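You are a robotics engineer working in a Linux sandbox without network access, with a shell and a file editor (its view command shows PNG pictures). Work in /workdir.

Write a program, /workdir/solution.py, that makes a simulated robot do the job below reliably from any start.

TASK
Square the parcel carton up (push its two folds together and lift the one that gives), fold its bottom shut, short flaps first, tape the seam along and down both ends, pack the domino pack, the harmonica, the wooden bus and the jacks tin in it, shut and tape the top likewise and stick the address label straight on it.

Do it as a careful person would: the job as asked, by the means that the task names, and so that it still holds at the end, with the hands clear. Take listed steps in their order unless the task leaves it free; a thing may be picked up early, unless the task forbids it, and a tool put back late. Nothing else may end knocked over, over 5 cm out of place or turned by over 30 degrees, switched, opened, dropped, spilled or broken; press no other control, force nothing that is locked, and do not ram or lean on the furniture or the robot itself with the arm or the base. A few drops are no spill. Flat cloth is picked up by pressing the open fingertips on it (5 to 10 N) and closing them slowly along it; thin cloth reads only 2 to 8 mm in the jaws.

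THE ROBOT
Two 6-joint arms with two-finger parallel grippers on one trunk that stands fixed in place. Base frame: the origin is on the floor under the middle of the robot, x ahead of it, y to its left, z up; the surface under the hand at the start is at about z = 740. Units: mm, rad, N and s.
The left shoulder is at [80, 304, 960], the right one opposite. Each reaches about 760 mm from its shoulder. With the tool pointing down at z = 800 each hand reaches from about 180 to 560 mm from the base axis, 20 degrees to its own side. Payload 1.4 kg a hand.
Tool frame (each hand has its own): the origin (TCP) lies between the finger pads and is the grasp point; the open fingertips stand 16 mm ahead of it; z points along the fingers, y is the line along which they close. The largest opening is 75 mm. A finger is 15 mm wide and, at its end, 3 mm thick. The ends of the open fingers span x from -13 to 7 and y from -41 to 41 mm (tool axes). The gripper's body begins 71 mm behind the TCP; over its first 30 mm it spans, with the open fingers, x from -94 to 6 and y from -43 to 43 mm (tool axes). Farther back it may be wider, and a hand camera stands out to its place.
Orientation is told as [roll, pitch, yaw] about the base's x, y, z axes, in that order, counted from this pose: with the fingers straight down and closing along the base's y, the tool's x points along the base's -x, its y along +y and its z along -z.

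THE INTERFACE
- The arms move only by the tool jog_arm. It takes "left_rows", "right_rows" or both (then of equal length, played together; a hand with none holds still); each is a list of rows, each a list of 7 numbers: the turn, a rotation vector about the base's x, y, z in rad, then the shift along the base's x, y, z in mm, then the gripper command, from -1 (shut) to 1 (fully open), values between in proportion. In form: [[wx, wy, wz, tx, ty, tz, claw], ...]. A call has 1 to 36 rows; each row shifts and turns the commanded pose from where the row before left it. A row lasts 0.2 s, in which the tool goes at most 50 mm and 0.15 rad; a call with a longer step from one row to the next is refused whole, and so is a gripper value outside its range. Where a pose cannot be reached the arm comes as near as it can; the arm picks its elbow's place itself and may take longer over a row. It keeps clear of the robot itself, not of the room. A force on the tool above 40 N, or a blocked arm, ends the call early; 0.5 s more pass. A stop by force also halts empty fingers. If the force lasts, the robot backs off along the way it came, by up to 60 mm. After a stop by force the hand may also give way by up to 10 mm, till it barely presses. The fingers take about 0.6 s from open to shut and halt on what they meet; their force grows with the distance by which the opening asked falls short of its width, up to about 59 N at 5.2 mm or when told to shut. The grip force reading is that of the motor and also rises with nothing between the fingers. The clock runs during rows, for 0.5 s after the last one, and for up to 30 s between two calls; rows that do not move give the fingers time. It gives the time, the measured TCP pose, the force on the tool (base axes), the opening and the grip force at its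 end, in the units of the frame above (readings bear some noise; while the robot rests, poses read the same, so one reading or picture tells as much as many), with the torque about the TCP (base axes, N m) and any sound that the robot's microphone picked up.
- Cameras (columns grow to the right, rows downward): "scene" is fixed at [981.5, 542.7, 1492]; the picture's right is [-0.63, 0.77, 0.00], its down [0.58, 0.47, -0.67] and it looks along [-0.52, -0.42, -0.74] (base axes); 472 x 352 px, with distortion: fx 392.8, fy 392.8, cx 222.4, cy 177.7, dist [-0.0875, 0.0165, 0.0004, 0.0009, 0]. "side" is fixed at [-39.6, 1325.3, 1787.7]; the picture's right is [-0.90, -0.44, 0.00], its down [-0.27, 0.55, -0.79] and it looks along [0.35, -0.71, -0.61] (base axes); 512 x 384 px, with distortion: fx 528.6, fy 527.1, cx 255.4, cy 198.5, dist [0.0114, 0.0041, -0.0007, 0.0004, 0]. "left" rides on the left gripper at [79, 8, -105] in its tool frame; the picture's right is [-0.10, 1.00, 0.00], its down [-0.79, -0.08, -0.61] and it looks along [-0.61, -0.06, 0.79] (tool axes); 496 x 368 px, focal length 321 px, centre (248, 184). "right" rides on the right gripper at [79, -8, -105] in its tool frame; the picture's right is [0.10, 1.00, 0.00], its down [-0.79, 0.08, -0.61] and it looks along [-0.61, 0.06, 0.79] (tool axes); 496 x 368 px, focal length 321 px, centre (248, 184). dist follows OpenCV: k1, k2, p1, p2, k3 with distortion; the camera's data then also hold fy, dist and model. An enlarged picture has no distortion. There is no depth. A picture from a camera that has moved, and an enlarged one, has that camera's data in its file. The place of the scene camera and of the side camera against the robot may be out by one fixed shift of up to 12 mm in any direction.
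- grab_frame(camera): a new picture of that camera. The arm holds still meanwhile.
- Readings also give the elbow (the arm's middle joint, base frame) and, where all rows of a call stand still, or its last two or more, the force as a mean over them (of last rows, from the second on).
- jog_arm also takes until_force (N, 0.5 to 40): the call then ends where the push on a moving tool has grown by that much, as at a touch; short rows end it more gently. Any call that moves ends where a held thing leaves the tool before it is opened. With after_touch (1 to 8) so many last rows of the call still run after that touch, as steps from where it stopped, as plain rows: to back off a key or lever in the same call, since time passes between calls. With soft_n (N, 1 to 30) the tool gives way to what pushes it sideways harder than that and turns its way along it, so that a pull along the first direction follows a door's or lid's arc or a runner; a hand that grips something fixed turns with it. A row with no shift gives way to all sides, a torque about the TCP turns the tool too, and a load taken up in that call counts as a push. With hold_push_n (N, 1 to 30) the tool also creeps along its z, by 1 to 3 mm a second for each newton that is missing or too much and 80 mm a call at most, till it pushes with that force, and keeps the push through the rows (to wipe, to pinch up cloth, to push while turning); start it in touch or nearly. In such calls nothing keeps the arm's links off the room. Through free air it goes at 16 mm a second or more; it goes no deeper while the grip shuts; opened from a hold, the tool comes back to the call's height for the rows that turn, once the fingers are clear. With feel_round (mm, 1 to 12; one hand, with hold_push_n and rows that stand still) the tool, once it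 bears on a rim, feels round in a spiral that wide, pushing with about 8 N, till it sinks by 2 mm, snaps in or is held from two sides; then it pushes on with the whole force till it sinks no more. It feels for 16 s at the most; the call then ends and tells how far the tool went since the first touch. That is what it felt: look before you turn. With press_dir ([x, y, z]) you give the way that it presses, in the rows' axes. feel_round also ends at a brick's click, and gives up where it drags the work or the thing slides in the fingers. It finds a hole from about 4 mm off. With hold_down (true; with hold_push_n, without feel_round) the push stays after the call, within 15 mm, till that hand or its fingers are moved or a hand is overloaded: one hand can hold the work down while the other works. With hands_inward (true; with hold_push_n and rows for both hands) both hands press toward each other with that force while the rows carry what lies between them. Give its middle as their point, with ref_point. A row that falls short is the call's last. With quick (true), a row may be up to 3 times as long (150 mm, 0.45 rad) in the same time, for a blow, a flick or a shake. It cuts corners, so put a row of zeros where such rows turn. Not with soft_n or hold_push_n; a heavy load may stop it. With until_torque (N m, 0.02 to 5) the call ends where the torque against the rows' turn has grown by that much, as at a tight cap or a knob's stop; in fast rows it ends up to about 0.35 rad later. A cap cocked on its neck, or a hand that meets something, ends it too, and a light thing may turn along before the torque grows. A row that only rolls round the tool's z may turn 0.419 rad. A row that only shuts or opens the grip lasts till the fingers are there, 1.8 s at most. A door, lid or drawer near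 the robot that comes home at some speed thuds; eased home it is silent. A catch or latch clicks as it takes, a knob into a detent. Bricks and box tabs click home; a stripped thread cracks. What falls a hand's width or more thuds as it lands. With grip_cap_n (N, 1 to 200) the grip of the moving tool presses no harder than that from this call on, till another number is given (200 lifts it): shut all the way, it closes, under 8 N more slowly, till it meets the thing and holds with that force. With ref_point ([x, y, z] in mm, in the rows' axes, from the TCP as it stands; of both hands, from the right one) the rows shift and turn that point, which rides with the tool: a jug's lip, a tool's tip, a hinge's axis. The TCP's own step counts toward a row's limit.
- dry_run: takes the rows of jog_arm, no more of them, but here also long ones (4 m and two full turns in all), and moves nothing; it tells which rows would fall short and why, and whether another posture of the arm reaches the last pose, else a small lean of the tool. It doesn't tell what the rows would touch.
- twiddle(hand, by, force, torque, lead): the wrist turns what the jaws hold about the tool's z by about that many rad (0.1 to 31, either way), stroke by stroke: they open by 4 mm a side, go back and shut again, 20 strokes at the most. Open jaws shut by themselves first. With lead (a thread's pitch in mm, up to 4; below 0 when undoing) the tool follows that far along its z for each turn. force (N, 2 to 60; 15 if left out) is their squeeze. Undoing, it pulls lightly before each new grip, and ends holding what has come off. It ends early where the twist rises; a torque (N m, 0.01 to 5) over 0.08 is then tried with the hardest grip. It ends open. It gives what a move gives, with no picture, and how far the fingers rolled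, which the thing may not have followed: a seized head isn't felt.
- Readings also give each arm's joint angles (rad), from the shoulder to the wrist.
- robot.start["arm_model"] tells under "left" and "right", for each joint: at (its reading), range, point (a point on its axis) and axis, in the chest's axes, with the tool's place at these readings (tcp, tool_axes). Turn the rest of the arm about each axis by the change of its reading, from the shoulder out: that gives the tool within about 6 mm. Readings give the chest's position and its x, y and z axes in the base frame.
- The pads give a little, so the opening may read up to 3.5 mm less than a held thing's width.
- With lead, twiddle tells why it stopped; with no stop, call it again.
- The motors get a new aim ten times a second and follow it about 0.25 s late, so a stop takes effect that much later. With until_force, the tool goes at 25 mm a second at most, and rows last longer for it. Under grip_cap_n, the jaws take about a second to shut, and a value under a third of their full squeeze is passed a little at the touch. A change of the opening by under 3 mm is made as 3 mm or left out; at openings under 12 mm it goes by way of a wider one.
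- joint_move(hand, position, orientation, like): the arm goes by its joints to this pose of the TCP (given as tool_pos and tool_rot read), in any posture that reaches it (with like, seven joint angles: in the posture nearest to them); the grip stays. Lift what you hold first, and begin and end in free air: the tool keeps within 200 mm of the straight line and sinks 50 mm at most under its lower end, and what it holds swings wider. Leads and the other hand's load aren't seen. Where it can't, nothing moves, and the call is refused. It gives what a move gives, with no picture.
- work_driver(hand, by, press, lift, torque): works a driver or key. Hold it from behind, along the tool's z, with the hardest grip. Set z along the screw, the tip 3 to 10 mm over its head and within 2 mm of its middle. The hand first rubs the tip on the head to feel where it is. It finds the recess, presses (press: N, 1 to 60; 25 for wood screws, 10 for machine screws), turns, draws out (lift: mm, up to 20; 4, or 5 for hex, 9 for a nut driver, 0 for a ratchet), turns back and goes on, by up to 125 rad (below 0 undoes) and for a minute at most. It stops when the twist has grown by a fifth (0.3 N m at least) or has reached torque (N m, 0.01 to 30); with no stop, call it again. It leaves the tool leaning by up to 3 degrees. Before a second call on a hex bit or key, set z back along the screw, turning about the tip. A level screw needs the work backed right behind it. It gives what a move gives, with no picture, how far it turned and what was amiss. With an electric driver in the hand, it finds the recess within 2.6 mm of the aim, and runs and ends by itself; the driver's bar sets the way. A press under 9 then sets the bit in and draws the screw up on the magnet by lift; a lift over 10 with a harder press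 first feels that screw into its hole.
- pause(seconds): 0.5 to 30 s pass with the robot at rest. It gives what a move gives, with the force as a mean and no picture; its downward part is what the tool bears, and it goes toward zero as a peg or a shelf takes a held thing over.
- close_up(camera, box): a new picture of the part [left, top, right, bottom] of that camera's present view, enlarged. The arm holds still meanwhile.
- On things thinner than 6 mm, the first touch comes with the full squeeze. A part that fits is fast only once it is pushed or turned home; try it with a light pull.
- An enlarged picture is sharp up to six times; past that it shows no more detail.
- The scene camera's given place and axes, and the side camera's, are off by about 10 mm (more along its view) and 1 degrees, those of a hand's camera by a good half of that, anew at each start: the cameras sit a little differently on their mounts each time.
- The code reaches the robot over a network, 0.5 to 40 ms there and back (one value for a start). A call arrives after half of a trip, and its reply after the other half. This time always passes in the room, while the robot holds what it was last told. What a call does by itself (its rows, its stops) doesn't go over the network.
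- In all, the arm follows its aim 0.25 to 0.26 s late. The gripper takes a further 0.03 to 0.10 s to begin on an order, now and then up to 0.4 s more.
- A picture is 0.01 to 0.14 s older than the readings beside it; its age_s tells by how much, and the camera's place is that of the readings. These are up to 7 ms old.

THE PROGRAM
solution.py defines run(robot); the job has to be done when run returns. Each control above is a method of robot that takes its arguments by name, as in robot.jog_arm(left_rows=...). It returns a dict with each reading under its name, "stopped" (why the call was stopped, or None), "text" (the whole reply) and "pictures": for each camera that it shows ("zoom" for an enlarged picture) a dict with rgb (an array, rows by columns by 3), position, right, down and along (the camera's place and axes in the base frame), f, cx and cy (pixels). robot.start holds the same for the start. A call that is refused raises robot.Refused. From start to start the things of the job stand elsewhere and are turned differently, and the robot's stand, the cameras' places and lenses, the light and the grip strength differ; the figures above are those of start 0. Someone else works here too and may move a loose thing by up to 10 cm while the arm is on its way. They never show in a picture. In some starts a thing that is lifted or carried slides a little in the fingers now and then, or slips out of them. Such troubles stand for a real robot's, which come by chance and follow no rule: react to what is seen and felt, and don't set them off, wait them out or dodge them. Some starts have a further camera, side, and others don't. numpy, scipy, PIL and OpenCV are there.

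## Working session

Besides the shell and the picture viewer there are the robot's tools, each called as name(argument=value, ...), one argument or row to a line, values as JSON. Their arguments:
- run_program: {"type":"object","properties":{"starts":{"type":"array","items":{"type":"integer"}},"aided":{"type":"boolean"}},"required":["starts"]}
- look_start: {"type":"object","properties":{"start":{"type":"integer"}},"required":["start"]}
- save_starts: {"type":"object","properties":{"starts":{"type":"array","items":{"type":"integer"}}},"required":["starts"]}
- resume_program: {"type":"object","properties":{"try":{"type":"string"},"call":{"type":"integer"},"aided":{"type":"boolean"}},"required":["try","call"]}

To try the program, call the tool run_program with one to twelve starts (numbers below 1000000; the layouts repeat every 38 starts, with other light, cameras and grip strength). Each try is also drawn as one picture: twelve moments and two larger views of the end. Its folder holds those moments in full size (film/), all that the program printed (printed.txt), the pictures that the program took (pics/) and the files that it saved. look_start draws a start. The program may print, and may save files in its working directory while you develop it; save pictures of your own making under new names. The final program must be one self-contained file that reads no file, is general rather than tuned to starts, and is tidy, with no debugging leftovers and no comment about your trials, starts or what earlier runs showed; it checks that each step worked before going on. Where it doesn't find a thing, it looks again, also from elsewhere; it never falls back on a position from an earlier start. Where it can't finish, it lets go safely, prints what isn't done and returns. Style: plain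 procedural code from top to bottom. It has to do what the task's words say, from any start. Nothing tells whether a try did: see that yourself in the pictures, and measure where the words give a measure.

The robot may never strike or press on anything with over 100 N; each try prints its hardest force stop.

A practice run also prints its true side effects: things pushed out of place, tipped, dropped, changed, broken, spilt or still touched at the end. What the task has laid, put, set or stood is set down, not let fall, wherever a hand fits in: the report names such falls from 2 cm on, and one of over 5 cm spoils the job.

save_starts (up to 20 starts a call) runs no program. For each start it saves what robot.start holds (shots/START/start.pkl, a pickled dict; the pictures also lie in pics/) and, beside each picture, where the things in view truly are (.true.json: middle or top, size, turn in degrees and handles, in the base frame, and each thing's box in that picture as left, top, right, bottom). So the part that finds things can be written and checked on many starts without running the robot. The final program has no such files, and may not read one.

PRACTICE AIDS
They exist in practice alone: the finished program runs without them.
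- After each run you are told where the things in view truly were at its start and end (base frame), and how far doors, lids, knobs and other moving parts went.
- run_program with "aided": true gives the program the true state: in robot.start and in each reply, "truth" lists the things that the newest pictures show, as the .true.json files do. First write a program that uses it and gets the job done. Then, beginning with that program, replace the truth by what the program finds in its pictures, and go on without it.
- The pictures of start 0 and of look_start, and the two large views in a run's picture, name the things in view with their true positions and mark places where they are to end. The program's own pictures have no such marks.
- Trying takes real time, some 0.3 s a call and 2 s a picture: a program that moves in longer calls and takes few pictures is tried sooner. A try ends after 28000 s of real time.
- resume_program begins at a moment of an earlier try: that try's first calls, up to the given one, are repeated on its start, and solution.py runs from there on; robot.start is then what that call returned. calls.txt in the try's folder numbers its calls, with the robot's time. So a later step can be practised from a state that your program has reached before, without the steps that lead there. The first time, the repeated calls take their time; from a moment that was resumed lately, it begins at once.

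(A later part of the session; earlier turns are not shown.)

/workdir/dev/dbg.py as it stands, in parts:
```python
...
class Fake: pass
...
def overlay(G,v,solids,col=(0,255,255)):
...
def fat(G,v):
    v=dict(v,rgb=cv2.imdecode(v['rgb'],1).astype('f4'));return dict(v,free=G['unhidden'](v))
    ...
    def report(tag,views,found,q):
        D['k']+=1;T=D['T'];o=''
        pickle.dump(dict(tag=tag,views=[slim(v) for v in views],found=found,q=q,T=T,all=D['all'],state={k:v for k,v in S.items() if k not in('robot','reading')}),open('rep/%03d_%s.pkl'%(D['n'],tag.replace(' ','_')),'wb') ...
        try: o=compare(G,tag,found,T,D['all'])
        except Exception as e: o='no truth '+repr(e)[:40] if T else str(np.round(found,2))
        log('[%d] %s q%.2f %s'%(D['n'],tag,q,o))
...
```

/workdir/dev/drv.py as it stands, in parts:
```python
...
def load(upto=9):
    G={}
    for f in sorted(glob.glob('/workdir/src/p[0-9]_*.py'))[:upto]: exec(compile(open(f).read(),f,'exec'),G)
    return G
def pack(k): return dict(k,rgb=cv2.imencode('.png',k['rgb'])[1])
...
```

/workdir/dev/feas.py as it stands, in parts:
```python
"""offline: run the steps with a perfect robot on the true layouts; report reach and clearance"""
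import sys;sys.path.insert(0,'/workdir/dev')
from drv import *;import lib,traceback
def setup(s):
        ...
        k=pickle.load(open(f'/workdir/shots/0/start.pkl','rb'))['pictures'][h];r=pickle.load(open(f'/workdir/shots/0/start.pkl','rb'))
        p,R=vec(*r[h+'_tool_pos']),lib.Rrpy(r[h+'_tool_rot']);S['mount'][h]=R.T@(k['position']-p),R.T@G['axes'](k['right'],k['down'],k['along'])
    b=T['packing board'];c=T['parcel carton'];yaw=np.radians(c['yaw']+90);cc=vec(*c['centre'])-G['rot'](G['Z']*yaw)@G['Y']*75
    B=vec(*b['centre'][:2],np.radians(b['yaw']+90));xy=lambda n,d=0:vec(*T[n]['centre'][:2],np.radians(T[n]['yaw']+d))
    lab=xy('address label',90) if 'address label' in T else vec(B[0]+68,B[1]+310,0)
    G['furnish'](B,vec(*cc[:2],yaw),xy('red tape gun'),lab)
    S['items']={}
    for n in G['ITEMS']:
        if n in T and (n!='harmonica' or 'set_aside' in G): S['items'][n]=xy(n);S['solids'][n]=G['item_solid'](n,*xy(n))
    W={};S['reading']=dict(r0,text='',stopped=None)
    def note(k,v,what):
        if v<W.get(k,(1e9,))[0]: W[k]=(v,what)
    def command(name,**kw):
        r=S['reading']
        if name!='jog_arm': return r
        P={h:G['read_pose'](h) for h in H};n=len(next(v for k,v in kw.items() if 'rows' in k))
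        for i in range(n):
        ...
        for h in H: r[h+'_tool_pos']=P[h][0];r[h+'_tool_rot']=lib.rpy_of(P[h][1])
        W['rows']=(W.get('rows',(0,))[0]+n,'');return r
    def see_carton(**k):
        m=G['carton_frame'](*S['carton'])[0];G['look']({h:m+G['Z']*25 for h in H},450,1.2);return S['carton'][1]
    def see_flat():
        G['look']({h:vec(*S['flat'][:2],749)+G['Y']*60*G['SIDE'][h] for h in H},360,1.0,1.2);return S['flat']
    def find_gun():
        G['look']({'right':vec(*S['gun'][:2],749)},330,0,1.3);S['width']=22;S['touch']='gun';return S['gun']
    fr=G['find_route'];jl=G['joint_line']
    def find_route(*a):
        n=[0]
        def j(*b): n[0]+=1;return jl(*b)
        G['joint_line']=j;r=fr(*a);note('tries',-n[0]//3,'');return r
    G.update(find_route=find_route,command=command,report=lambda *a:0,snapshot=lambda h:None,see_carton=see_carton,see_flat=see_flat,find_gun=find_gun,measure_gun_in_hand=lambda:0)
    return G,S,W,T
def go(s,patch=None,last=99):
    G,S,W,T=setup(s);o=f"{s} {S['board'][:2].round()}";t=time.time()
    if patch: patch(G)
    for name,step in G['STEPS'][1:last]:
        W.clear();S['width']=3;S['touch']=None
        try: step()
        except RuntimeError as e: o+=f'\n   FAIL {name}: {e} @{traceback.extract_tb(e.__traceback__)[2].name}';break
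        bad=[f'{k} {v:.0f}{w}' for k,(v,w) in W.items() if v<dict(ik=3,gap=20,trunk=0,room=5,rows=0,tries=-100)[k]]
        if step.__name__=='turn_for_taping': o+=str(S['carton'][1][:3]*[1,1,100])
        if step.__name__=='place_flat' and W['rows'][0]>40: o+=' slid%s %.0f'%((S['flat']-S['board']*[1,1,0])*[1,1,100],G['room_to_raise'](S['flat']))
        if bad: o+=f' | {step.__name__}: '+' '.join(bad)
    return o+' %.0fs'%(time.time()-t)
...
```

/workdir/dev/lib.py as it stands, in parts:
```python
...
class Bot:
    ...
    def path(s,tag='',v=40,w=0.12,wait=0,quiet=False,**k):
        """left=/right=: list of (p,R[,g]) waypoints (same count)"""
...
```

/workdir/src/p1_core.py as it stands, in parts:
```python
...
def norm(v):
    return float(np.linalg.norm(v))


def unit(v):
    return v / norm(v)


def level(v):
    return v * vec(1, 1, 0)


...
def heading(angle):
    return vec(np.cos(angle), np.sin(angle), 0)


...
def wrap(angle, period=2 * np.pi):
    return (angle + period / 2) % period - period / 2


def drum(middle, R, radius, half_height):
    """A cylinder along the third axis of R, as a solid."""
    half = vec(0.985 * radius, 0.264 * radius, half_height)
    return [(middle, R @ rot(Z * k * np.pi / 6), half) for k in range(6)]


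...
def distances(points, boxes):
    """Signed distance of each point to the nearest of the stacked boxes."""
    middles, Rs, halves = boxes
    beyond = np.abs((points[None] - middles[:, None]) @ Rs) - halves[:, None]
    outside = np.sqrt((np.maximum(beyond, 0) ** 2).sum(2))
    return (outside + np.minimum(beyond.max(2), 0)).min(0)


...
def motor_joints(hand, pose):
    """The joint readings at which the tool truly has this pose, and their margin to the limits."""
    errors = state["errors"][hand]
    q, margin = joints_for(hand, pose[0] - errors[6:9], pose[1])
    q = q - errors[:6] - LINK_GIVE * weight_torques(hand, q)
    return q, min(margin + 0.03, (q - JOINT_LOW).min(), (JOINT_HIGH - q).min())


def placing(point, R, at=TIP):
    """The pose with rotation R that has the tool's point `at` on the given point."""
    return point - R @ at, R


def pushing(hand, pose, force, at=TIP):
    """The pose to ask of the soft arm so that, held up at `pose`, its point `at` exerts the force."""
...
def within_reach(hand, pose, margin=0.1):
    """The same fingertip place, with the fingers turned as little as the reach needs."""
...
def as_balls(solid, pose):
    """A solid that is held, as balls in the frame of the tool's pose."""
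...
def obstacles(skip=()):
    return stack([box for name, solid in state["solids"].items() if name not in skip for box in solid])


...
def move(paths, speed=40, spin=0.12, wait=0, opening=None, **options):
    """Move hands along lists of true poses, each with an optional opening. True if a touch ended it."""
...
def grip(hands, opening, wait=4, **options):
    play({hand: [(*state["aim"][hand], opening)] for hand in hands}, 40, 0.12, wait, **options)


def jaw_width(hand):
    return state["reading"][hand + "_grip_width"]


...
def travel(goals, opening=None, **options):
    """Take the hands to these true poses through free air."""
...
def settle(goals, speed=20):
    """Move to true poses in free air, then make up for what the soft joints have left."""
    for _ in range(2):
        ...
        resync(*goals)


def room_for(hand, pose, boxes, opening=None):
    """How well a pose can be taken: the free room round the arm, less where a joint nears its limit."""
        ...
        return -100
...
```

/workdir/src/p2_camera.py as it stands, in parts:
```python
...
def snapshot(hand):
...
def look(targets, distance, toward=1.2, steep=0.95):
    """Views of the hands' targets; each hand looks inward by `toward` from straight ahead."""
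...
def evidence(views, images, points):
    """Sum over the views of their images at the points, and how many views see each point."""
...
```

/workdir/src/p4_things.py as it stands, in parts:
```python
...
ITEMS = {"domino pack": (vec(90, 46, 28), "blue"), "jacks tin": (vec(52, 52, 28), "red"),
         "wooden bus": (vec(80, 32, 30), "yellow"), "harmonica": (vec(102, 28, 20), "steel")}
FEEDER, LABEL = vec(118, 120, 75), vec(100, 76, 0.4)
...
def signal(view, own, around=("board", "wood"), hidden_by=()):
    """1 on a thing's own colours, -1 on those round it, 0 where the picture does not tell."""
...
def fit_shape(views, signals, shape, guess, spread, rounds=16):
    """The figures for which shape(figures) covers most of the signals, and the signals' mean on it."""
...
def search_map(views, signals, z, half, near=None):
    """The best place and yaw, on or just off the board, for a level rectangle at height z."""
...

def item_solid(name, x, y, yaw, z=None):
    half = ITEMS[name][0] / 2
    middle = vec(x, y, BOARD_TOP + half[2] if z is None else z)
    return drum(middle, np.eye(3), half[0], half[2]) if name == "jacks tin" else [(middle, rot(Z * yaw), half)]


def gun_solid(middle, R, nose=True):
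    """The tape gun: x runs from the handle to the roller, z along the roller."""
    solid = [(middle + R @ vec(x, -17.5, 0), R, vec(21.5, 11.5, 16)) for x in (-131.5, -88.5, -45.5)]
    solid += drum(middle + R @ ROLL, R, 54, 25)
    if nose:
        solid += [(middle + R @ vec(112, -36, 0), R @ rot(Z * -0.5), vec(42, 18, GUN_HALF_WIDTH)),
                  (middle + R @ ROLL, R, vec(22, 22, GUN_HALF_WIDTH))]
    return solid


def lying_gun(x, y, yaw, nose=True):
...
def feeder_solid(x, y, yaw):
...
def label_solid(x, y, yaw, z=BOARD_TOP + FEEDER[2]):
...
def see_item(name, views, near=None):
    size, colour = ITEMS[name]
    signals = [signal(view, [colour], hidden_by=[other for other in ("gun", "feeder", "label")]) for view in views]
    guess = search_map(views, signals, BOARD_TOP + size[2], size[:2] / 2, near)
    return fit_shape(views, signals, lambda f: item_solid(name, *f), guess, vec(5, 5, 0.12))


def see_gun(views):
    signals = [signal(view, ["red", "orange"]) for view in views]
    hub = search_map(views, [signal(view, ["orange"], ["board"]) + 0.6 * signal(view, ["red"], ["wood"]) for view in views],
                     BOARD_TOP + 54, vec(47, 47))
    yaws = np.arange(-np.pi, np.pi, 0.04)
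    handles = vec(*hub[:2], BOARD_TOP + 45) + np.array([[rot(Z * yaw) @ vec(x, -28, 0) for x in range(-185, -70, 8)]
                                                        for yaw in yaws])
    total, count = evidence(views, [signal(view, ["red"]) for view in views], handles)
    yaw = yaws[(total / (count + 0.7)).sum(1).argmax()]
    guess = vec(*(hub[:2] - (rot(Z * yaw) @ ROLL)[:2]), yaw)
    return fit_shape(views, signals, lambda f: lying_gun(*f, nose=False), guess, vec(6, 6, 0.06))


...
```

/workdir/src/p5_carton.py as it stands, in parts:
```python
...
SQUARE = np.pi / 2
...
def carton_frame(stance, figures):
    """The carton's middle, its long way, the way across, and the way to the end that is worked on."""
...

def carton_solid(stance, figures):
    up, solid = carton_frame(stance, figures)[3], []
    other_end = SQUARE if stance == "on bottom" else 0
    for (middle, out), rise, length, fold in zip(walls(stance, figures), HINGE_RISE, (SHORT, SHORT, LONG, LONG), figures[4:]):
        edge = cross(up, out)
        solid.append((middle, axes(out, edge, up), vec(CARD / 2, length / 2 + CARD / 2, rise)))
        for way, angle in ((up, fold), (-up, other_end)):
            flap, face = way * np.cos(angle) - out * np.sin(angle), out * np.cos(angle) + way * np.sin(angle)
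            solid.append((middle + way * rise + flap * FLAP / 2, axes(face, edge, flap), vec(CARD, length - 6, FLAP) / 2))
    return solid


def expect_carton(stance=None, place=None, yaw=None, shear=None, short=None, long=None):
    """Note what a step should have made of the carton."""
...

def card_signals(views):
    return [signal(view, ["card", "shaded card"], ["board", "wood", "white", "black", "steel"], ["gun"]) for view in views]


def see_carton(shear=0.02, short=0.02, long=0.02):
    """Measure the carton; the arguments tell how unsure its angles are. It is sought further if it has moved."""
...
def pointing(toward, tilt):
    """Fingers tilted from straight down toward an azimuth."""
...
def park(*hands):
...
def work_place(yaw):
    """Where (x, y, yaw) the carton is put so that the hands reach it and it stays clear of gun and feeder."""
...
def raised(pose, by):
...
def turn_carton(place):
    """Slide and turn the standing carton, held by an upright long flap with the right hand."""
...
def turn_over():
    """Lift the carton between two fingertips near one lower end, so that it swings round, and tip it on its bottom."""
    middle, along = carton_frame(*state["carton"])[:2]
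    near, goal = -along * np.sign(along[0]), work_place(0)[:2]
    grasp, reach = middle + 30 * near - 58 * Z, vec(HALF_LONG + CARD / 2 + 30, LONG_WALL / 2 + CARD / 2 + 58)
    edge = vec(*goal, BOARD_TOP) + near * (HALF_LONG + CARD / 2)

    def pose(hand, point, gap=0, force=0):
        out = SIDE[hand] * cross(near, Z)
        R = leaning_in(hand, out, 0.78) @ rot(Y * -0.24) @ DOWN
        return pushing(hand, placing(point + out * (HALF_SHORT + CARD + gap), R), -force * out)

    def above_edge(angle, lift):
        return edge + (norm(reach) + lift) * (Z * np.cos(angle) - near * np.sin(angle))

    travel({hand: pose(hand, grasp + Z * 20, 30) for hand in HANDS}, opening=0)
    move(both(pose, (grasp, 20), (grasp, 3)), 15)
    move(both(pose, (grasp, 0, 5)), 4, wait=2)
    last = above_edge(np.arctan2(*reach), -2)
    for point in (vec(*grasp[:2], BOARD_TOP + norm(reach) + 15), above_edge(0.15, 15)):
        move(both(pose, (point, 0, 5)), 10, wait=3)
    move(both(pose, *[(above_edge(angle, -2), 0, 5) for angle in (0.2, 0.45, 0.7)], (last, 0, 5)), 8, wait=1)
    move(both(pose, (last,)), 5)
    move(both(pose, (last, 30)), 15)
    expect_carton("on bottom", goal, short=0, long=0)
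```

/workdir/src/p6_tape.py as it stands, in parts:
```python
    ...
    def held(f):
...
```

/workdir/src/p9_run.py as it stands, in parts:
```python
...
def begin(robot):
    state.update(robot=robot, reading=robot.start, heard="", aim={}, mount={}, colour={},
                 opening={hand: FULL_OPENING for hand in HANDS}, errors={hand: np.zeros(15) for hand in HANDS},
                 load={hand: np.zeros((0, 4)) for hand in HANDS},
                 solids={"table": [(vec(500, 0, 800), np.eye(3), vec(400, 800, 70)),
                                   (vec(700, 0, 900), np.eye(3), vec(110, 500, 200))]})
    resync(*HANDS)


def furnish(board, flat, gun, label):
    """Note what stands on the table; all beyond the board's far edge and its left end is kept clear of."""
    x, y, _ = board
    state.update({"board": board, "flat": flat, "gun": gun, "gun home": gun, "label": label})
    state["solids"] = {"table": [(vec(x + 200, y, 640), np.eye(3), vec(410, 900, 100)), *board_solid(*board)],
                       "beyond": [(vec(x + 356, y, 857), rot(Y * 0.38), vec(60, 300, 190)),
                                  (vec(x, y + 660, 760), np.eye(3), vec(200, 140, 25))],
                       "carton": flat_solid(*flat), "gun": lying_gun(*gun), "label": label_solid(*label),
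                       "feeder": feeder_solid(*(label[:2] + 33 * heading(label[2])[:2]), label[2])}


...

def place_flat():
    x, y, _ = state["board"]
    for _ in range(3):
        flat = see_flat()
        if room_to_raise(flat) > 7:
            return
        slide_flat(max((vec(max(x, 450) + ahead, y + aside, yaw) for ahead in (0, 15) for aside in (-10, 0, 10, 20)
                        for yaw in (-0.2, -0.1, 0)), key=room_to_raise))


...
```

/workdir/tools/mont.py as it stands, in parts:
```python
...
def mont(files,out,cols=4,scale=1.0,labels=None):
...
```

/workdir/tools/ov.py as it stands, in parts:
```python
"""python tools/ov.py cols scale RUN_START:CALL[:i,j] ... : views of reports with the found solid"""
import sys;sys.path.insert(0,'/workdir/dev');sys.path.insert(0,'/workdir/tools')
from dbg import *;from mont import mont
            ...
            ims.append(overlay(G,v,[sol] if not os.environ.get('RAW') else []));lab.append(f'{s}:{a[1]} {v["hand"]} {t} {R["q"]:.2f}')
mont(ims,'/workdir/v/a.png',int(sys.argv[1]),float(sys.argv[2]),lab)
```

View /workdir/runs/088_start14/film.png

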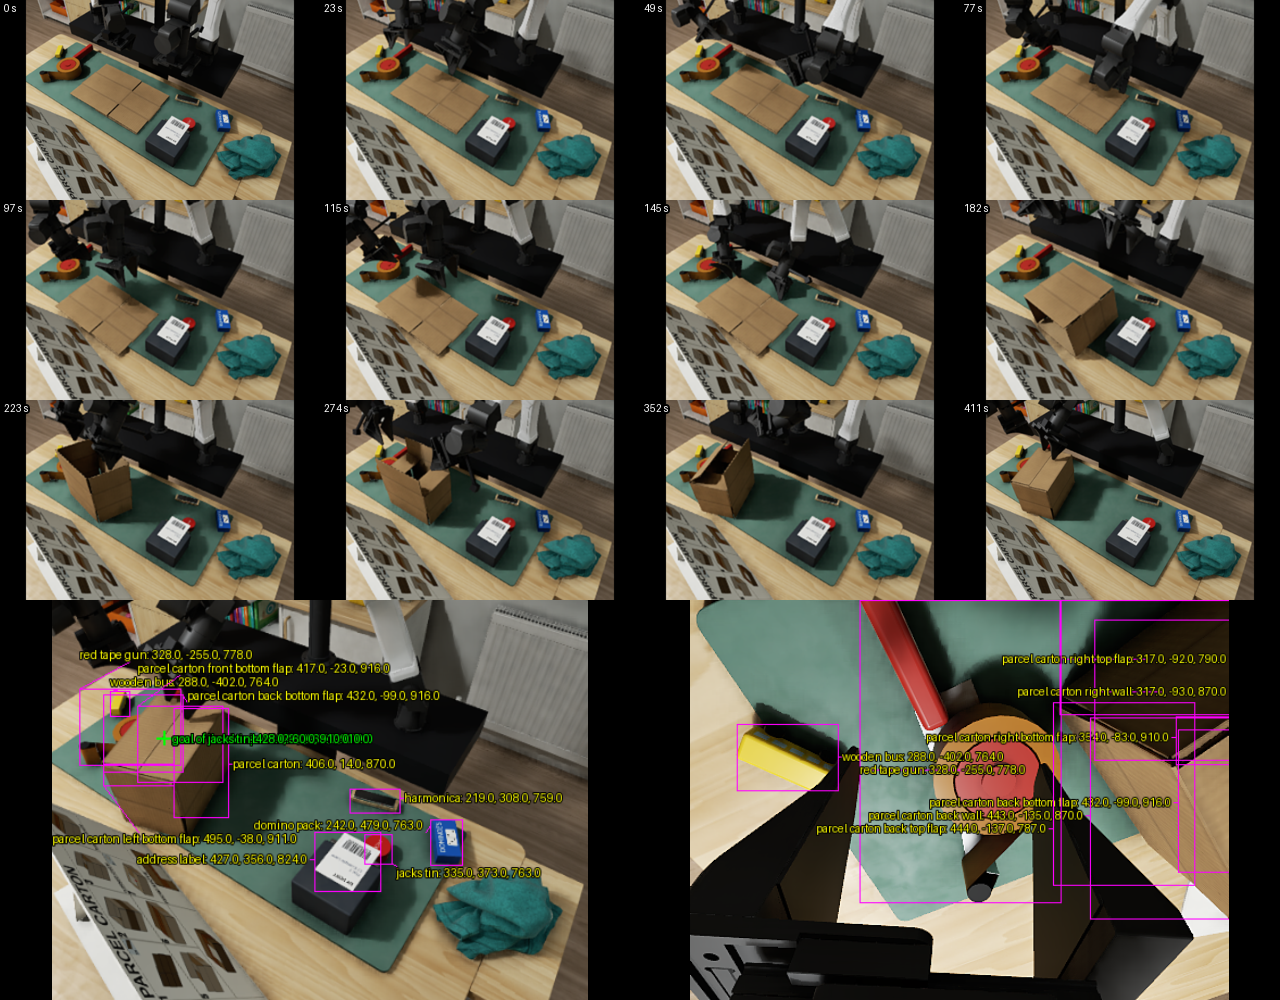

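```bash
cd /workdir; cat > dev/t_sig.py <<'E'
import sys;sys.path.insert(0,'/workdir/dev');sys.path.insert(0,'/workdir/tools')
from dbg import *;from mont import mont
G=load();ims=[]
for a in sys.argv[1:]:
    r,s,n=a.replace(':','_').split('_')
    R=pickle.load(open(f'/workdir/runs/{r}_start{s}/rep/{int(n):03d}_carton.pkl','rb'));G['state'].update(R['state'])
    V=[fat(G,v) for v in R['views']][:2];sg=G['card_signals'](V)
    sol=G['carton_solid'](R['state']['carton'][0],R['found'])
    for v,s in zip(V,sg):
        im=np.dstack([s*120+128]*3).astype('f4');ims+=[overlay(G,v,[]),overlay(G,dict(v,rgb=im),[sol],(0,0,255))]
mont(ims,'/workdir/v/a.png',4,.5,['']*len(ims))
E
timeout 100 python3 dev/t_sig.py 088_14:137 088_30:158 088_30:171 088_30:94
```

```text
(no output)
```

View /workdir/v/a.png

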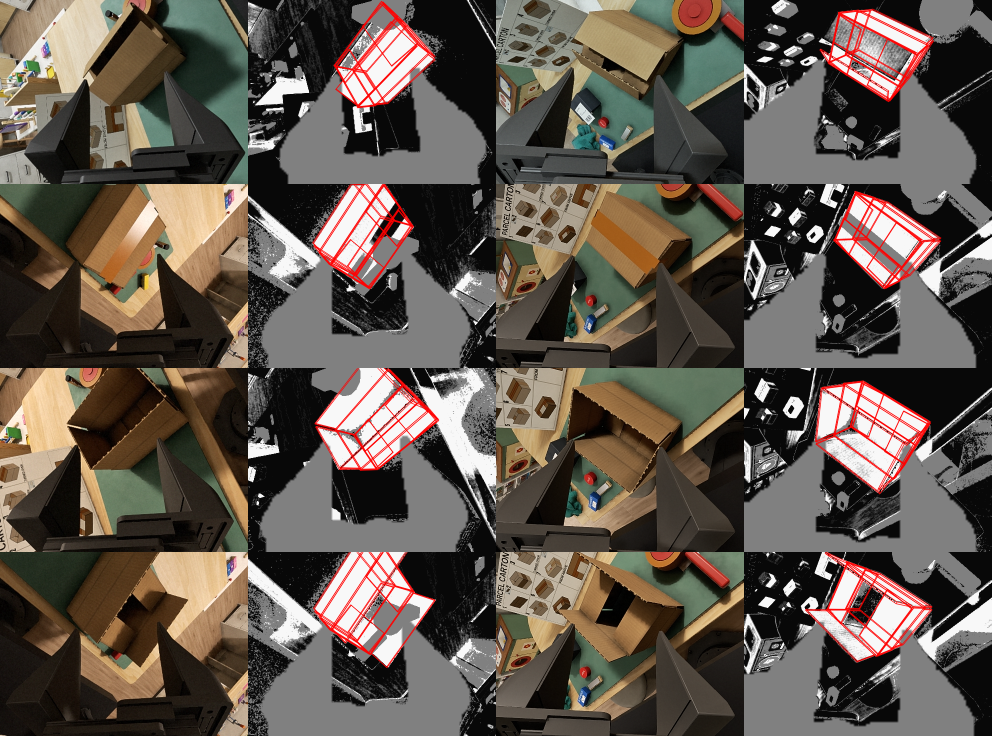

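```bash
cd /workdir; grep -n "def pack" -A32 dev/st1.py | cut -c1-220 | head -60; grep -n -i "label" dev/st1.py | head; python3 - <<'E'
import json,glob
t=json.load(open(glob.glob('/workdir/shots/0/pics/*scene.true.json')[0]))
t=t if isinstance(t,list) else t.get('things',t)
for a in t:
    if any(k in a['name'] for k in('label','bus','harm','tin','domino')): print({k:v for k,v in a.items() if k!='box'})
E
```

```text
338:def pack(b,h,name,v,lean,floor=756,s0=30):
339-    resync(b,[h]);T=alltruth(s0)[name];P=A(T['centre']);w,ht=ITEM[name]
340-    yaw=np.radians(T['yaw']) if name!='jacks tin' else 0
341-    R=max([rv(Z*(yaw+k*np.pi))@R0 for k in(0,1)],key=lambda R:ik(h,P,R)[1]-.1*abs(ik(h,P,R)[0][5]))
342-    up=ht-14 if ht>22 else 7;off=8*(name!='jacks tin')
343-    t=A(P[0],P[1],749+up)-R[:,0]*off;g=min(1,(w+24)/37.5-1)
344-    jgo(b,h,*ease(h,*at_tip(t+Z*170,R)),g,quiet=True)
345-    b.path(**{h:[at_tip(t+Z*40,R),at_tip(t,R)]},v=25,quiet=True);correct(b,{h:at_tip(t,R)},quiet=True)
346-    b.grip(h,-1,wait=7,grip_cap_n=15)
347-    b.path(**{h:[at_tip(t+Z*40,R),ease(h,*at_tip(A(t[0],t[1],960),R))]},quiet=True);resync(b,[h])
348-    c,Rc,th=cfit(b,('scene',));az=np.arctan(Rc[1,0]/Rc[0,0]);Q=rv(Z*az)
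349-    Rp=Q@rv(X*lean)@R0;s=np.sign(lean)
350-    edge=A(off,-s*w/2,16+up)
351-    E=A(c[0],c[1],floor+2)+Q@A(0,v,0);p=E-Rp@edge;tp=p+Rp@TIP
352-    hi=A(c[0],c[1],950)+Q@A(8,0,0);R1=Q@R0
353-    jgo(b,h,*ease(h,*at_tip(hi,R1)),quiet=True)
354-    mid=at_tip(A(c[0],c[1],880)+Q@A(8,0,0),R1)
355-    b.path(**{h:[mid]},v=25,quiet=True);correct(b,{h:mid},quiet=True);d=b.cmd[h][0]-mid[0]
356-    b.path(**{h:[(p-Rp[:,2]*45+d,Rp),(p+d,Rp)]},v=12,wait=1)
357-    b.grip(h,(w+7)/37.5-1,wait=3,quiet=True)
358-    b.path(**{h:[(p-Rp[:,2]*45+d,Rp),mid,ease(h,*at_tip(hi,R1))]},v=25,quiet=True)
359-    cfit(b,(h,'scene'));b.pic(h,name[:3]);print('   ',name,[(t['centre'],t['yaw'],t['tilt']) for t in b.last['truth'] if t['name']==name])
360-def park(b,h): jgo(b,h,A(300,330*S[h],1000),Rrpy([0,-.2,0]),quiet=True)
361-def sides(b,names):
362-    c,R,th=cfit(b);O,H=panels(c,R,np.pi/2,end='top' if R[2,2]>0 else 'bottom');return c,R,{h:max([H[n] for n in names],key=lambda k:S[h]*k[1][1]) for h in S}
363-def turn(b,to=(420,-65),az1=.12):
364-    resync(b);c,R,th=cfit(b);az=(np.arctan2(R[1,0],R[0,0])+.8)%np.pi-.8;z=c[2]+45.5+60
365-    p,Rt=on_back(c,az,z);park(b,'left')
366-    jgo(b,'right',*ease('right',p-Rt[:,2]*60+Z*15,Rt),.1,quiet=True);b.go('right',p,Rt,quiet=True);b.grip('right',-1,wait=4,grip_cap_n=200)
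367-    b.path(right=[on_back(c[:2]*(1-f)+A(to)*f,az*(1-f)+az1*f,z+1) for f in np.linspace(0,1,6)],v=20,w=.1)
368-    b.grip('right',.1,quiet=True);p,Rt=b.cmd['right'];b.go('right',p-Rt[:,2]*60-Rt[:,1]*0,quiet=True);cfit(b)
369-def heard(r): return [l[7:] for l in r['text'].split('\n') if 'heard' in l]
370-def tape(b,s0=30):
{'name': 'domino pack', 'centre': [355.0, 418.0, 763.0], 'size': [90.0, 46.0, 28.0], 'yaw': 24.0, 'tilt': 0, 'foot_top_z': [749.0, 777.0]}
{'name': 'harmonica', 'centre': [328.0, 251.0, 757.0], 'size': [102.0, 28.0, 20.0], 'yaw': 107.0, 'tilt': 17, 'foot_top_z': [739.0, 775.0]}
{'name': 'wooden bus', 'centre': [631.0, -331.0, 764.0], 'size': [80.0, 36.0, 30.0], 'yaw': 180.0, 'tilt': 0, 'foot_top_z': [749.0, 779.0]}
{'name': 'jacks tin', 'centre': [474.0, 353.0, 763.0], 'size': [52.0, 52.0, 28.0], 'yaw': -79.0, 'tilt': 0, 'foot_top_z': [749.0, 777.0]}
{'name': 'address label', 'centre': [582.0, 384.0, 824.0], 'size': [76.0, 100.0, 0.0], 'yaw': -89.0, 'tilt': 0, 'foot_top_z': [823.0, 825.0]}
{'name': 'label feeder', 'centre': [615.0, 384.0, 786.0], 'size': [120.0, 118.0, 75.0], 'yaw': -89.0, 'tilt': 0, 'foot_top_z': [749.0, 824.0]}
```

```bash
cd /workdir; export OMP_NUM_THREADS=1
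python3 - <<'E'
f='src/p4_things.py';s=open(f).read()
a=s.index('def item_solid');b=s.index('def gun_solid')
s=s[:a]+'''def item_shape(name, middle, R):
    half = ITEMS[name][0] / 2
    return drum(middle, R, half[0], half[2]) if name == "jacks tin" else [(middle, R, half)]


def item_solid(name, x, y, yaw):
    """A thing that lies on the board, or on the table beside it."""
    beyond = (np.abs((vec(x, y) - state["board"][:2]) @ rot(Z * state["board"][2])[:2, :2]) - BOARD_HALF[:2]).max()
    ground = BOARD_TOP - np.interp(beyond, (-3, 15), (0, 2 * BOARD_HALF[2]))
    return item_shape(name, vec(x, y, ground + ITEMS[name][0][2] / 2), rot(Z * yaw))


'''+s[b:]
s=s.replace('''hidden_by=[other for other in ("gun", "feeder", "label")])''','''hidden_by=("gun", "feeder", "label", "carton"))''')
s=s.replace('''    signals = [signal(view, ["red", "orange"]) for view in views]
    hub = search_map(views, [signal(view, ["orange"], ["board"]) + 0.6 * signal(view, ["red"], ["wood"]) for view in views],
                     BOARD_TOP + 54, vec(47, 47))''','''    def signals(own, around=("board", "wood")):
        return [signal(view, own, around, ["carton"]) for view in views]

    hub = search_map(views, [a + 0.6 * b for a, b in zip(signals(["orange"], ["board"]), signals(["red"], ["wood"]))],
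                     BOARD_TOP + 54, vec(47, 47))''')
s=s.replace('''evidence(views, [signal(view, ["red"]) for view in views], handles)''','''evidence(views, signals(["red"]), handles)''')
s=s.replace('''    return fit_shape(views, signals, lambda f: lying_gun''','''    return fit_shape(views, signals(["red", "orange"]), lambda f: lying_gun''')
open(f,'w').write(s)

f='src/p5_carton.py';s=open(f).read()
s=s.replace('''    expect_carton("on bottom", goal, short=0, long=0)''','''    expect_carton("on bottom", goal + 20 * near[:2], shear=np.pi - state["carton"][1][3], short=0, long=0)''')
open(f,'w').write(s)
E
cat > src/p7_pack.py <<'E'


# ---------------------------------------------------------------- packing
# The things go side by side into the middle of the carton, clear of the sweep of its short flaps.
# Each has its hand, its place across the carton, that hand's lean, and the height that it stands on.

PACKING = {"harmonica": ("left", -47, -0.3, 0), "wooden bus": ("right", 40, 0.3, 0),
           "domino pack": ("left", -4, 0, 0), "jacks tin": ("left", -4, 0, 28)}
CARTON_FLOOR = BOARD_TOP + 2 * CARD
OFF_MIDDLE = 8          # the fingers stand so far beyond the carton's middle when the hand fits its opening
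SPOTS = {"left": ((-80, 370), (-110, 170), (30, 440), (0, 240), (-60, 0), (-170, 450), (100, 100)),
         "right": ((20, -420), (120, -400), (-110, -420), (-60, -200), (-60, 0), (100, -100))}


def note_item(name, figures):
    state["items"][name], state["solids"][name] = figures, item_solid(name, *figures)


def find_items(hand, names, first=()):
    """Look down on one spot after another until these things are found."""
    views, missing = [], list(names)
    for spot in [*first, *(state["board"][:2] + spot for spot in SPOTS[hand])]:
        views += look({hand: vec(*spot, BOARD_TOP)}, 360, 0, 1.3)
        for name in list(missing):
            found, quality = see_item(name, views)
            report(name, views, found, quality)
            if quality > 0.5:
                note_item(name, found)
                missing.remove(name)
        if not missing:
            return
    raise RuntimeError("the " + " and the ".join(missing) + " cannot be found")


def item_grasp(name, figures, turn, lean, pitch):
    """The pose in which the fingers straddle a thing, a little off its middle unless it is round."""
    (middle, _, half), yaw = item_solid(name, *figures)[0], figures[2] + turn
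    spot = vec(*middle[:2], max(middle[2] + half[2] - 14, BOARD_TOP + 4) + 20 * abs(lean))
    return placing(spot + heading(yaw) * OFF_MIDDLE * (name != "jacks tin"), rot(Z * yaw) @ rot(X * lean) @ pointing(0, pitch))


def backed_off(pose, by):
    return pose[0] - by * pose[1][:, 2], pose[1]


def room_at_item(name, pose, boxes):
    hand, opening = PACKING[name][0], ITEMS[name][0][1] + 23
    return min(room_for(hand, raised(pose, 8), boxes, opening), room_for(hand, backed_off(pose, 60), boxes, opening))


def best_way(name, figures, pitches=(0, 0.25, -0.25, 0.5, 0.75)):
    """Worth, turn, lean and pitch of the best grasp: one with room enough, and if possible upright."""
    boxes = obstacles([name])
    turns = np.arange(0, 2 * np.pi, np.pi / 8 if name == "jacks tin" else np.pi)
    ways = [(turn, lean, pitch) for turn in turns for lean in (0, 0.15, -0.15, 0.3, -0.3, 0.45, -0.45) for pitch in pitches]
    return max((min(room_at_item(name, item_grasp(name, figures, *way), boxes), 12) - 8 * abs(way[1]) - 28 * abs(way[2]), *way)
               for way in ways)


def take_item(name):
    """Grasp a thing and lift it; returns the turn, lean and pitch of the grasp."""
    hand, width = PACKING[name][0], ITEMS[name][0][1]
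    for _ in range(6):
        figures = state["items"][name]
        way = best_way(name, figures)[1:]
        travel({hand: within_reach(hand, backed_off(item_grasp(name, figures, *way), 100))}, width + 23, skip=[name])
        view = snapshot(hand)
        found, quality = see_item(name, [view], figures)
        report(name, [view], found, quality)
        if quality < 0.45:
            find_items(hand, [name], [figures[:2]])
            continue
        found[2] = figures[2] + wrap(found[2] - figures[2], np.pi) * (name != "jacks tin")
        note_item(name, found)
        if norm(found[:2] - figures[:2]) > 15 or abs(found[2] - figures[2]) > 0.2:
            continue
        grasp = item_grasp(name, found, *way)
        settle({hand: backed_off(grasp, 35)}, 30)
        move({hand: [grasp]}, 12)
        grip([hand], 0, 7, grip_cap_n=18)
        if 0.55 * width < jaw_width(hand) < width + 6:
            middle = (state["solids"][name][0][0] - grasp[0]) @ grasp[1]
            state["held"], state["load"][hand] = vec(middle[0], middle[2], way[2]), as_balls(state["solids"].pop(name), grasp)
            move({hand: [backed_off(grasp, 60)]}, 20)
            return way
        grip([hand], width + 23)
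        move({hand: [backed_off(grasp, 60)]})
    raise RuntimeError(f"the {name} cannot be taken")


def in_fingers(held):
    """Middle and axes of a held thing in the tool's frame, from its place along x and z and its pitch."""
    return vec(held[0], 0, held[1]), DOWN @ rot(Y * held[2])


def measure_held(name):
    view = snapshot(PACKING[name][0])
    p, R = view["tool"]
    found, quality = fit_shape([view], [signal(view, [ITEMS[name][1]], ["board", "wood", "card", "shaded card"])],
                               lambda f: item_shape(name, p + R @ in_fingers(f)[0], R @ in_fingers(f)[1]),
                               state["held"], vec(4, 2, 0.06))
    report("held " + name, [view], item_shape(name, p + R @ in_fingers(found)[0], R @ in_fingers(found)[1]), quality)
    if quality > 0.45:
        state["held"] = found


def setting_down(name, spot, R):
    """The pose with rotation R that has the held thing over the spot, and its lowest corner at the spot's height."""
    middle, turned = in_fingers(state["held"])
    return placing(spot + Z * (np.abs((R @ turned)[2]) @ ITEMS[name][0] / 2), R, middle)


def release(name, pose, gap):
    hand = PACKING[name][0]
    move({hand: [backed_off(pose, 45), pose]}, 12, wait=1)
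    grip([hand], jaw_width(hand) + gap)
    state["load"][hand] = np.zeros((0, 4))
    move({hand: [backed_off(pose, 45)]}, 20)


def set_aside(name, way):
    """Lay the held thing on a free part of its hand's side of the board, where it can be taken upright."""
    hand, (x, y, _), boxes = PACKING[name][0], state["board"], obstacles()
    others = obstacles(["table"])

    def laying(place):
        return setting_down(name, vec(*place[:2], BOARD_TOP + 1.5), item_grasp(name, place, 0, *way[1:])[1])

    def worth(place):
        balls = as_balls(item_solid(name, *place), (np.zeros(3), np.eye(3)))
        room = min((distances(balls[:, :3], others) - balls[:, 3]).min() / 2, SIDE[hand] * (balls[:, 1] - y).min() - 215,
                   room_at_item(name, item_grasp(name, place, 0, 0, 0), boxes))
        return min(room, room_at_item(name, laying(place), boxes)) if room > 0 else room

    place = max((vec(x + ahead, y + SIDE[hand] * aside, yaw) for ahead in range(-135, 136, 30)
                 for aside in range(240, 421, 30) for yaw in np.arange(-2, 2.1, 0.5)),
                key=lambda place: min(worth(place), 15) - 0.01 * abs(place[0] - 380))
    travel({hand: backed_off(laying(place), 60)})
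    settle({hand: backed_off(laying(place), 45)})
    release(name, laying(place), 20)
    note_item(name, place)


def over_carton(place, height):
    return placing(vec(*place[:2], height) + heading(place[2]) * OFF_MIDDLE, rot(Z * place[2]) @ DOWN)


def put_in(name):
    """Lower the held thing into the open carton and let go of it."""
    hand, across, lean, height = PACKING[name]
    place = vec(*state["carton"][1][:2], wrap(state["carton"][1][2], np.pi))
    Q = rot(Z * place[2])
    travel({hand: within_reach(hand, over_carton(place, 965))})
    measure_held(name)
    along = np.clip(0, OFF_MIDDLE - state["held"][0] - 4, OFF_MIDDLE - state["held"][0] + 4)
    pose = setting_down(name, vec(*place[:2], CARTON_FLOOR + height + 2) + Q @ vec(along, across, 0), Q @ rot(X * lean) @ DOWN)
    settle({hand: over_carton(place, 880)}, 25)
    release(name, pose, 8)
    move({hand: [over_carton(place, 880), within_reach(hand, over_carton(place, 965))]}, 25)
    del state["items"][name]
E
cat > src/p8_label.py <<'E'


# ---------------------------------------------------------------- the label

# Fingertip place and tool axes, in the label's frame, of a pinch on the corner that overhangs the feeder.
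LABEL_PINCH = vec(-35, 14, 1), rot(Y * 0.33) @ rot(X * 0.22) @ pointing(-0.8, SQUARE) @ rot(Z * -SQUARE)
LABEL_ON_LID = vec(4, 32, 0)


def at_label(middle, yaw, offset=(0, 0, 0)):
    Q = rot(Z * yaw)
    return placing(middle + Q @ (LABEL_PINCH[0] + offset), Q @ LABEL_PINCH[1])


def take_label():
    """Pinch the label's free end and peel it off the feeder."""
    back = -unit(level(LABEL_PINCH[1][:, 2]))
    for toward in (0.3, 0.9, -0.3):
        views = look({"left": vec(*state["label"][:2], BOARD_TOP + FEEDER[2])}, 280, toward, 1.3)
        found, quality = see_label(views)
        report("label", views, found, quality)
        if quality < 0.45:
            continue
        note_label(found)
        middle, yaw = vec(*found[:2], BOARD_TOP + FEEDER[2]), found[2]
        travel({"left": at_label(middle, yaw, 45 * back)}, 30)
        settle({"left": at_label(middle, yaw, 35 * back)})
        move({"left": [at_label(middle, yaw)]}, 12)
        grip(["left"], 0, 5, grip_cap_n=200)
        if jaw_width("left") > 0.2:
            move({"left": [at_label(middle, yaw, offset) for offset in ((-8, 0, 12), (-28, 0, 40), (-50, 0, 90))]}, 8)
            state["load"]["left"] = as_balls([(middle + rot(Z * yaw) @ vec(0, 0, -15), rot(Z * yaw), vec(50, 38, 20))], at_label(middle, yaw))
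            del state["solids"]["label"]
            return
        grip(["left"], 30)
        move({"left": [at_label(middle, yaw, 45 * back)]})
    raise RuntimeError("the label cannot be taken")


def lid_spot():
    """Where the label's middle belongs on the shut carton, and the yaw of the seam."""
    middle, yaw = carton_frame(*state["carton"])[0], wrap(state["carton"][1][2], np.pi)
    return middle + rot(Z * yaw) @ LABEL_ON_LID + Z * (LONG_WALL + CARD) / 2, yaw


def dabbing(middle, yaw, ahead, aside, height, force=0):
    pose = placing(middle + rot(Z * yaw) @ vec(ahead, aside, height), pointing(0.7, 0.6), FINGER_EDGE)
    return pushing("right", pose, -force * Z, FINGER_EDGE)


def lay_label():
    """Lay the label on the lid, far end first, and hold it there while the fingers draw out from under it."""
    middle, yaw = lid_spot()
    back = -unit(level(LABEL_PINCH[1][:, 2]))

    def laying(height, drawn=0):
        return at_label(middle, yaw, vec(85 - np.sqrt(85 ** 2 - min(height, 60) ** 2), 0, height - 1) + drawn * back)

    park("right")
    travel({"left": laying(95)}, speed=25)
    settle({"left": laying(75)}, 10)
    move({"left": [laying(height) for height in (60, 50, 40, 30, 20, 12)]}, 4)
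    state["load"]["left"] = np.zeros((0, 4))
    travel({"right": dabbing(middle, yaw, 32, -15, 40)}, 0)
    move({"right": [dabbing(middle, yaw, 32, -15, 6)]}, 12)
    move({"right": [dabbing(middle, yaw, 32, -15, 0, 5)]}, 4, wait=1)
    grip(["left"], 11)
    move({"left": [laying(12, 20), raised(laying(12, 45), 15)]}, 6)
    move({"left": [raised(laying(12, 70), 60)]})
    move({"right": [dabbing(middle, yaw, 32, -15, 25)]}, 10)
    park("left")


def press_label():
    middle, yaw = lid_spot()
    travel({"right": dabbing(middle, yaw, 38, 0, 25)}, 0)
    for ahead in (38, 12, -14, -40):
        move({"right": [dabbing(middle, yaw, ahead, aside, *step) for aside in (0, -27, 27)
                        for step in ((15,), (3,), (0, 4), (3,), (15,))]}, 8)
    move({"right": [dabbing(middle, yaw, -40, 27, 60)]})
E
python3 - <<'E'
f='/workdir/src/p9_run.py';s=open(f).read()
s=s.replace('''aim={}, mount={}, colour={},''','''aim={}, mount={}, colour={}, items={},''')
s=s.replace('''"gun home": gun, "label": label})''','''"gun home": gun})''')
s=s.replace('''"gun": lying_gun(*gun), "label": label_solid(*label),
                       "feeder": feeder_solid(*(label[:2] + 33 * heading(label[2])[:2]), label[2])}
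''','''"gun": lying_gun(*gun)}
    note_label(label)
''')
s=s.replace('''def place_flat():''','''def clear_board():
    """Find the things that are to be packed, and move those that lie where the carton is handled."""
    for hand in HANDS:
        find_items(hand, [name for name in PACKING if PACKING[name][0] == hand])
    for name in PACKING:
        balls = as_balls(state["solids"][name], (np.zeros(3), np.eye(3)))
        if (np.abs(balls[:, 1] - state["board"][1]) - balls[:, 3]).min() < 195:
            set_aside(name, take_item(name))


def place_flat():''')
a=s.index('STEPS = ')
s=s[:a]+'''def pack(name):
    way = take_item(name)
    if way[2]:
        set_aside(name, way)
        take_item(name)
    put_in(name)
    see_carton()


def turn_for_folding():
    turn_carton(work_place(SQUARE))
    see_carton()


def label():
    take_label()
    lay_label()
    press_label()
    see_carton()


STEPS = (("look the table over", survey), ("clear the board", clear_board), ("lay the flat carton ready", place_flat),
         ("raise the fold", raise_tube), ("stand the carton up", stand_tube), ("square the carton", square_tube),
         ("fold the bottom's short flaps", shut_short_flaps), ("turn the carton for taping", turn_for_taping),
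         ("fold the bottom's long flaps", shut_long_flaps), ("tape the bottom", tape), ("turn the carton over", turn_up),
         *((f"pack the {name}", lambda name=name: pack(name)) for name in PACKING),
         ("turn the carton for folding", turn_for_folding), ("fold the top's short flaps", shut_short_flaps),
         ("turn the carton for taping again", turn_for_taping), ("fold the top's long flaps", shut_long_flaps),
         ("tape the top", tape), ("stick the label on", label))
'''
open(f,'w').write(s)
f='/workdir/src/p8_label.py';s=open(f).read()
s=s.replace('''def at_label(''','''def note_label(figures):
    state["label"], state["solids"]["label"] = figures, label_solid(*figures)
    state["solids"]["feeder"] = feeder_solid(*(figures[:2] + 33 * heading(figures[2])[:2]), figures[2])


def at_label(''',1)
open(f,'w').write(s)

f='/workdir/dev/feas.py';s=open(f).read()
s=s.replace("""        if n in T and (n!='harmonica' or 'set_aside' in G): S['items'][n]=xy(n);S['solids'][n]=G['item_solid'](n,*xy(n))""","""        G['note_item'](n,xy(n) if n in T else vec(*(B[:2]+{'domino pack':(-130,420),'wooden bus':(20,-430),'jacks tin':(-30,300),'harmonica':(-130,270)}[n]),.3))""")
s=s.replace("    fr=G['find_route']","""    def see_item(n,v,near=None): S['width']=G['ITEMS'][n][0][1];S['touch']=n;return S['items'][n].copy(),1
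    def see_label(v): S['touch']='label';return S['label'],1
    G.update(see_item=see_item,see_label=see_label,measure_held=lambda n:0)
    sa=G['set_aside']
    def set_aside(n,w): a=S['items'][n];sa(n,w);W['aside %s %s %s>%s'%(n[:4],np.round(w,1),(a-S['board'])[:2].round(),((S['items'][n]-S['board'])*[1,1,10]).round())]=(-1,'')
    G['set_aside']=set_aside
    fr=G['find_route']""")
s=s.replace("v<dict(ik=3,gap=20,trunk=0,room=5,rows=0,tries=-100)[k]","v<dict(ik=3,gap=9,trunk=0,room=3,rows=0,tries=-100).get(k,0)")
s=s.replace("if bad: o+=f' | {step.__name__}: '","if bad: o+=f' | {name[-12:]}: '")
s=s.replace("        if step.__name__=='turn_for_taping': o+=str(S['carton'][1][:3]*[1,1,100])\n","")
s=s.replace("o+=' slid%s %.0f'%((S['flat']-S['board']*[1,1,0])*[1,1,100],G['room_to_raise'](S['flat']))","o+=' slid %.0f'%G['room_to_raise'](S['flat'])")
open(f,'w').write(s)
E
cd dev; time timeout 560 python3 feas.py 0 14 21 33 | cut -c1-450
```

```text
0 [518.  73.] | ar the board: aside harm [3.1 0.  0. ] [-190.  178.]>[-15. 420.  20.] -1 | n for taping: ik 0r3
   FAIL pack the wooden bus: the right hand cannot reach [415.  -0. 896.] @pack 13s
14 [351.  45.] slid 2 | e the bottom: trunk -18r | e wooden bus: ik 3r3 | tape the top: gap 9 trunk -18r 24s
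21 [410.  84.] slid 16 | n for taping: ik 2r3
   FAIL pack the wooden bus: the right hand cannot reach [409.  11. 896.] @pack 11s
33 [541.  23.]
   FAIL pack the harmonica: the left hand cannot reach [437.  -2. 896.] @pack 9s
real	0m33.501s
user	0m54.485s
sys	0m0.337s
```

```bash
cd /workdir; export OMP_NUM_THREADS=1
python3 - <<'E'
f='/workdir/src/p7_pack.py';s=open(f).read()
a=s.index('def over_carton')
s=s[:a]+'''def in_carton(name, place, held):
    """The pose that has the held thing in its place in the carton, as nearly as the hand fits the opening."""
    _, across, lean, height = PACKING[name]
    Q, along = rot(Z * place[2]), np.clip(0, OFF_MIDDLE - held[0] - 4, OFF_MIDDLE - held[0] + 4)
    return setting_down(name, held, vec(*place[:2], CARTON_FLOOR + height + 2) + Q @ vec(along, across, 0), Q @ rot(X * lean) @ DOWN)


def reach_to_pack(place):
    """The least margin to the joints' limits on the way into a carton that stands at this place."""
    return min(motor_joints(PACKING[name][0], backed_off(in_carton(name, place, vec(OFF_MIDDLE, 15, 0)), by))[1]
               for name in PACKING for by in (0, 110))


def packing_place():
    x, y, _ = state["board"]
    return max((vec(max(375, x - 128) + ahead, y + aside, yaw) for ahead in (0, 15, 30) for aside in range(-110, 101, 15)
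                for yaw in np.arange(-0.2, 0.31, 0.1)), key=reach_to_pack)


def put_in(name):
    """Lower the held thing into the open carton and let go of it."""
    hand, place = PACKING[name][0], vec(*state["carton"][1][:2], wrap(state["carton"][1][2], np.pi))
    above = within_reach(hand, backed_off(in_carton(name, place, state["held"]), 205 - PACKING[name][3]))
    travel({hand: above})
    measure_held(name)
    pose = in_carton(name, place, state["held"])
    settle({hand: backed_off(pose, 110)}, 25)
    release(name, pose, 8)
    move({hand: [backed_off(pose, 110), above]}, 25)
    del state["items"][name]
'''
s=s.replace('def setting_down(name, spot, R):','def setting_down(name, held, spot, R):').replace('''    middle, turned = in_fingers(state["held"])
    return placing(spot''','''    middle, turned = in_fingers(held)
    return placing(spot''').replace('return setting_down(name, vec(*place[:2], BOARD_TOP + 1.5)','return setting_down(name, state["held"], vec(*place[:2], BOARD_TOP + 1.5)')
open(f,'w').write(s)
E
cd dev; cat > t_ret.py <<'E'
from feas import *
for s in (0,14,21,33,23,27,34,7,35):
    G,S,W,T=setup(s);pl=G['packing_place']();w=G['work_place'](0)-[20,0,0]
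    print(s,S['board'][:2].round(),pl*[1,1,100],'%.2f'%G['reach_to_pack'](pl),w,['%.2f'%G['reach_to_pack'](w+[0,0,y]) for y in(0,.1,.3)])
for x in (375,390,405,420):
    print(x,['%.2f'%G['reach_to_pack'](G['vec'](x,y,.1)) for y in range(-30,61,15)])
E
timeout 200 python3 t_ret.py
```

```text
0 [518.  73.] [390.  98. -10.] 0.21 [406.   3.   0.] ['-0.26', '-0.24', '-0.07']
14 [351.  45.] [375. 115. -20.] 0.27 [400.   0.   0.] ['-0.24', '-0.15', '-0.04']
21 [410.  84.] [375. 109. -10.] 0.26 [400.  14.   0.] ['-0.06', '-0.03', '0.03']
33 [541.  23.] [413.  78. -10.] 0.10 [429.   0.   0.] ['-0.41', '-0.39', '-0.33']
23 [ 455. -120.] [375. -20.  30.] 0.02 [400. -80.   0.] ['-0.63', '-0.61', '-0.54']
27 [ 496. -107.] [375.  -7.  30.] 0.07 [400. -67.   0.] ['-0.56', '-0.54', '-0.48']
34 [516. -71.] [388.  29.  30.] 0.13 [404. -31.   0.] ['-0.40', '-0.38', '-0.32']
7 [507.  94.] [379. 104. -10.] 0.25 [400.  24.   0.] ['-0.00', '0.02', '0.06']
35 [403. -80.] [375.  20.  30.] 0.15 [400. -40.   0.] ['-0.42', '-0.40', '-0.34']
375 ['-0.15', '-0.01', '0.06', '0.11', '0.14', '0.18', '0.21']
390 ['-0.30', '-0.23', '-0.03', '0.04', '0.09', '0.13', '0.16']
405 ['-0.38', '-0.31', '-0.24', '-0.06', '0.01', '0.07', '0.11']
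420 ['-0.47', '-0.40', '-0.33', '-0.27', '-0.13', '-0.02', '-0.26']
```

```bash
cd /workdir; export OMP_NUM_THREADS=1
python3 - <<'E'
f='/workdir/src/p7_pack.py';s=open(f).read()
s=s.replace('for name in PACKING for by in (0, 110))','for name in PACKING for by in (0, 45))')
s=s.replace('''    settle({hand: backed_off(pose, 110)}, 25)
    release(name, pose, 8)
    move({hand: [backed_off(pose, 110), above]}, 25)''','''    entering = within_reach(hand, backed_off(pose, 105 - PACKING[name][3]), 0.05)
    settle({hand: entering}, 25)
    release(name, pose, 8)
    move({hand: [entering, above]}, 25)''')
s=s.replace('"domino pack": ("left", -4, 0, 0), "jacks tin": ("left", -4, 0, 28)}','"domino pack": ("left", -4, -0.05, 0), "jacks tin": ("left", -4, -0.1, 28)}')
open(f,'w').write(s)
E
cd dev; timeout 200 python3 t_ret.py
```

```text
0 [518.  73.] [390.  38.  20.] 0.49 [406.   3.   0.] ['0.34', '0.37', '0.43']
14 [351.  45.] [375.  40.  20.] 0.55 [400.   0.   0.] ['0.35', '0.38', '0.44']
21 [410.  84.] [375.  19.  30.] 0.54 [400.  14.   0.] ['0.38', '0.41', '0.45']
33 [541.  23.] [413.  18.  20.] 0.40 [429.   0.   0.] ['0.21', '0.26', '0.27']
23 [ 455. -120.] [375. -20.  30.] 0.47 [400. -80.   0.] ['-0.33', '-0.30', '-0.22']
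27 [ 496. -107.] [375.  -7.  30.] 0.50 [400. -67.   0.] ['-0.26', '-0.23', '0.13']
34 [516. -71.] [388.  14.  30.] 0.50 [404. -31.   0.] ['0.24', '0.28', '0.35']
7 [507.  94.] [379.  44.  20.] 0.53 [400.  24.   0.] ['0.40', '0.43', '0.42']
35 [403. -80.] [375.  20.  30.] 0.54 [400. -40.   0.] ['0.21', '0.27', '0.34']
375 ['0.40', '0.43', '0.46', '0.49', '0.51', '0.53', '0.54']
390 ['0.34', '0.38', '0.42', '0.45', '0.47', '0.49', '0.41']
405 ['0.28', '0.33', '0.36', '0.40', '0.43', '0.38', '0.25']
420 ['0.10', '0.25', '0.30', '0.34', '0.33', '0.20', '-0.02']
```

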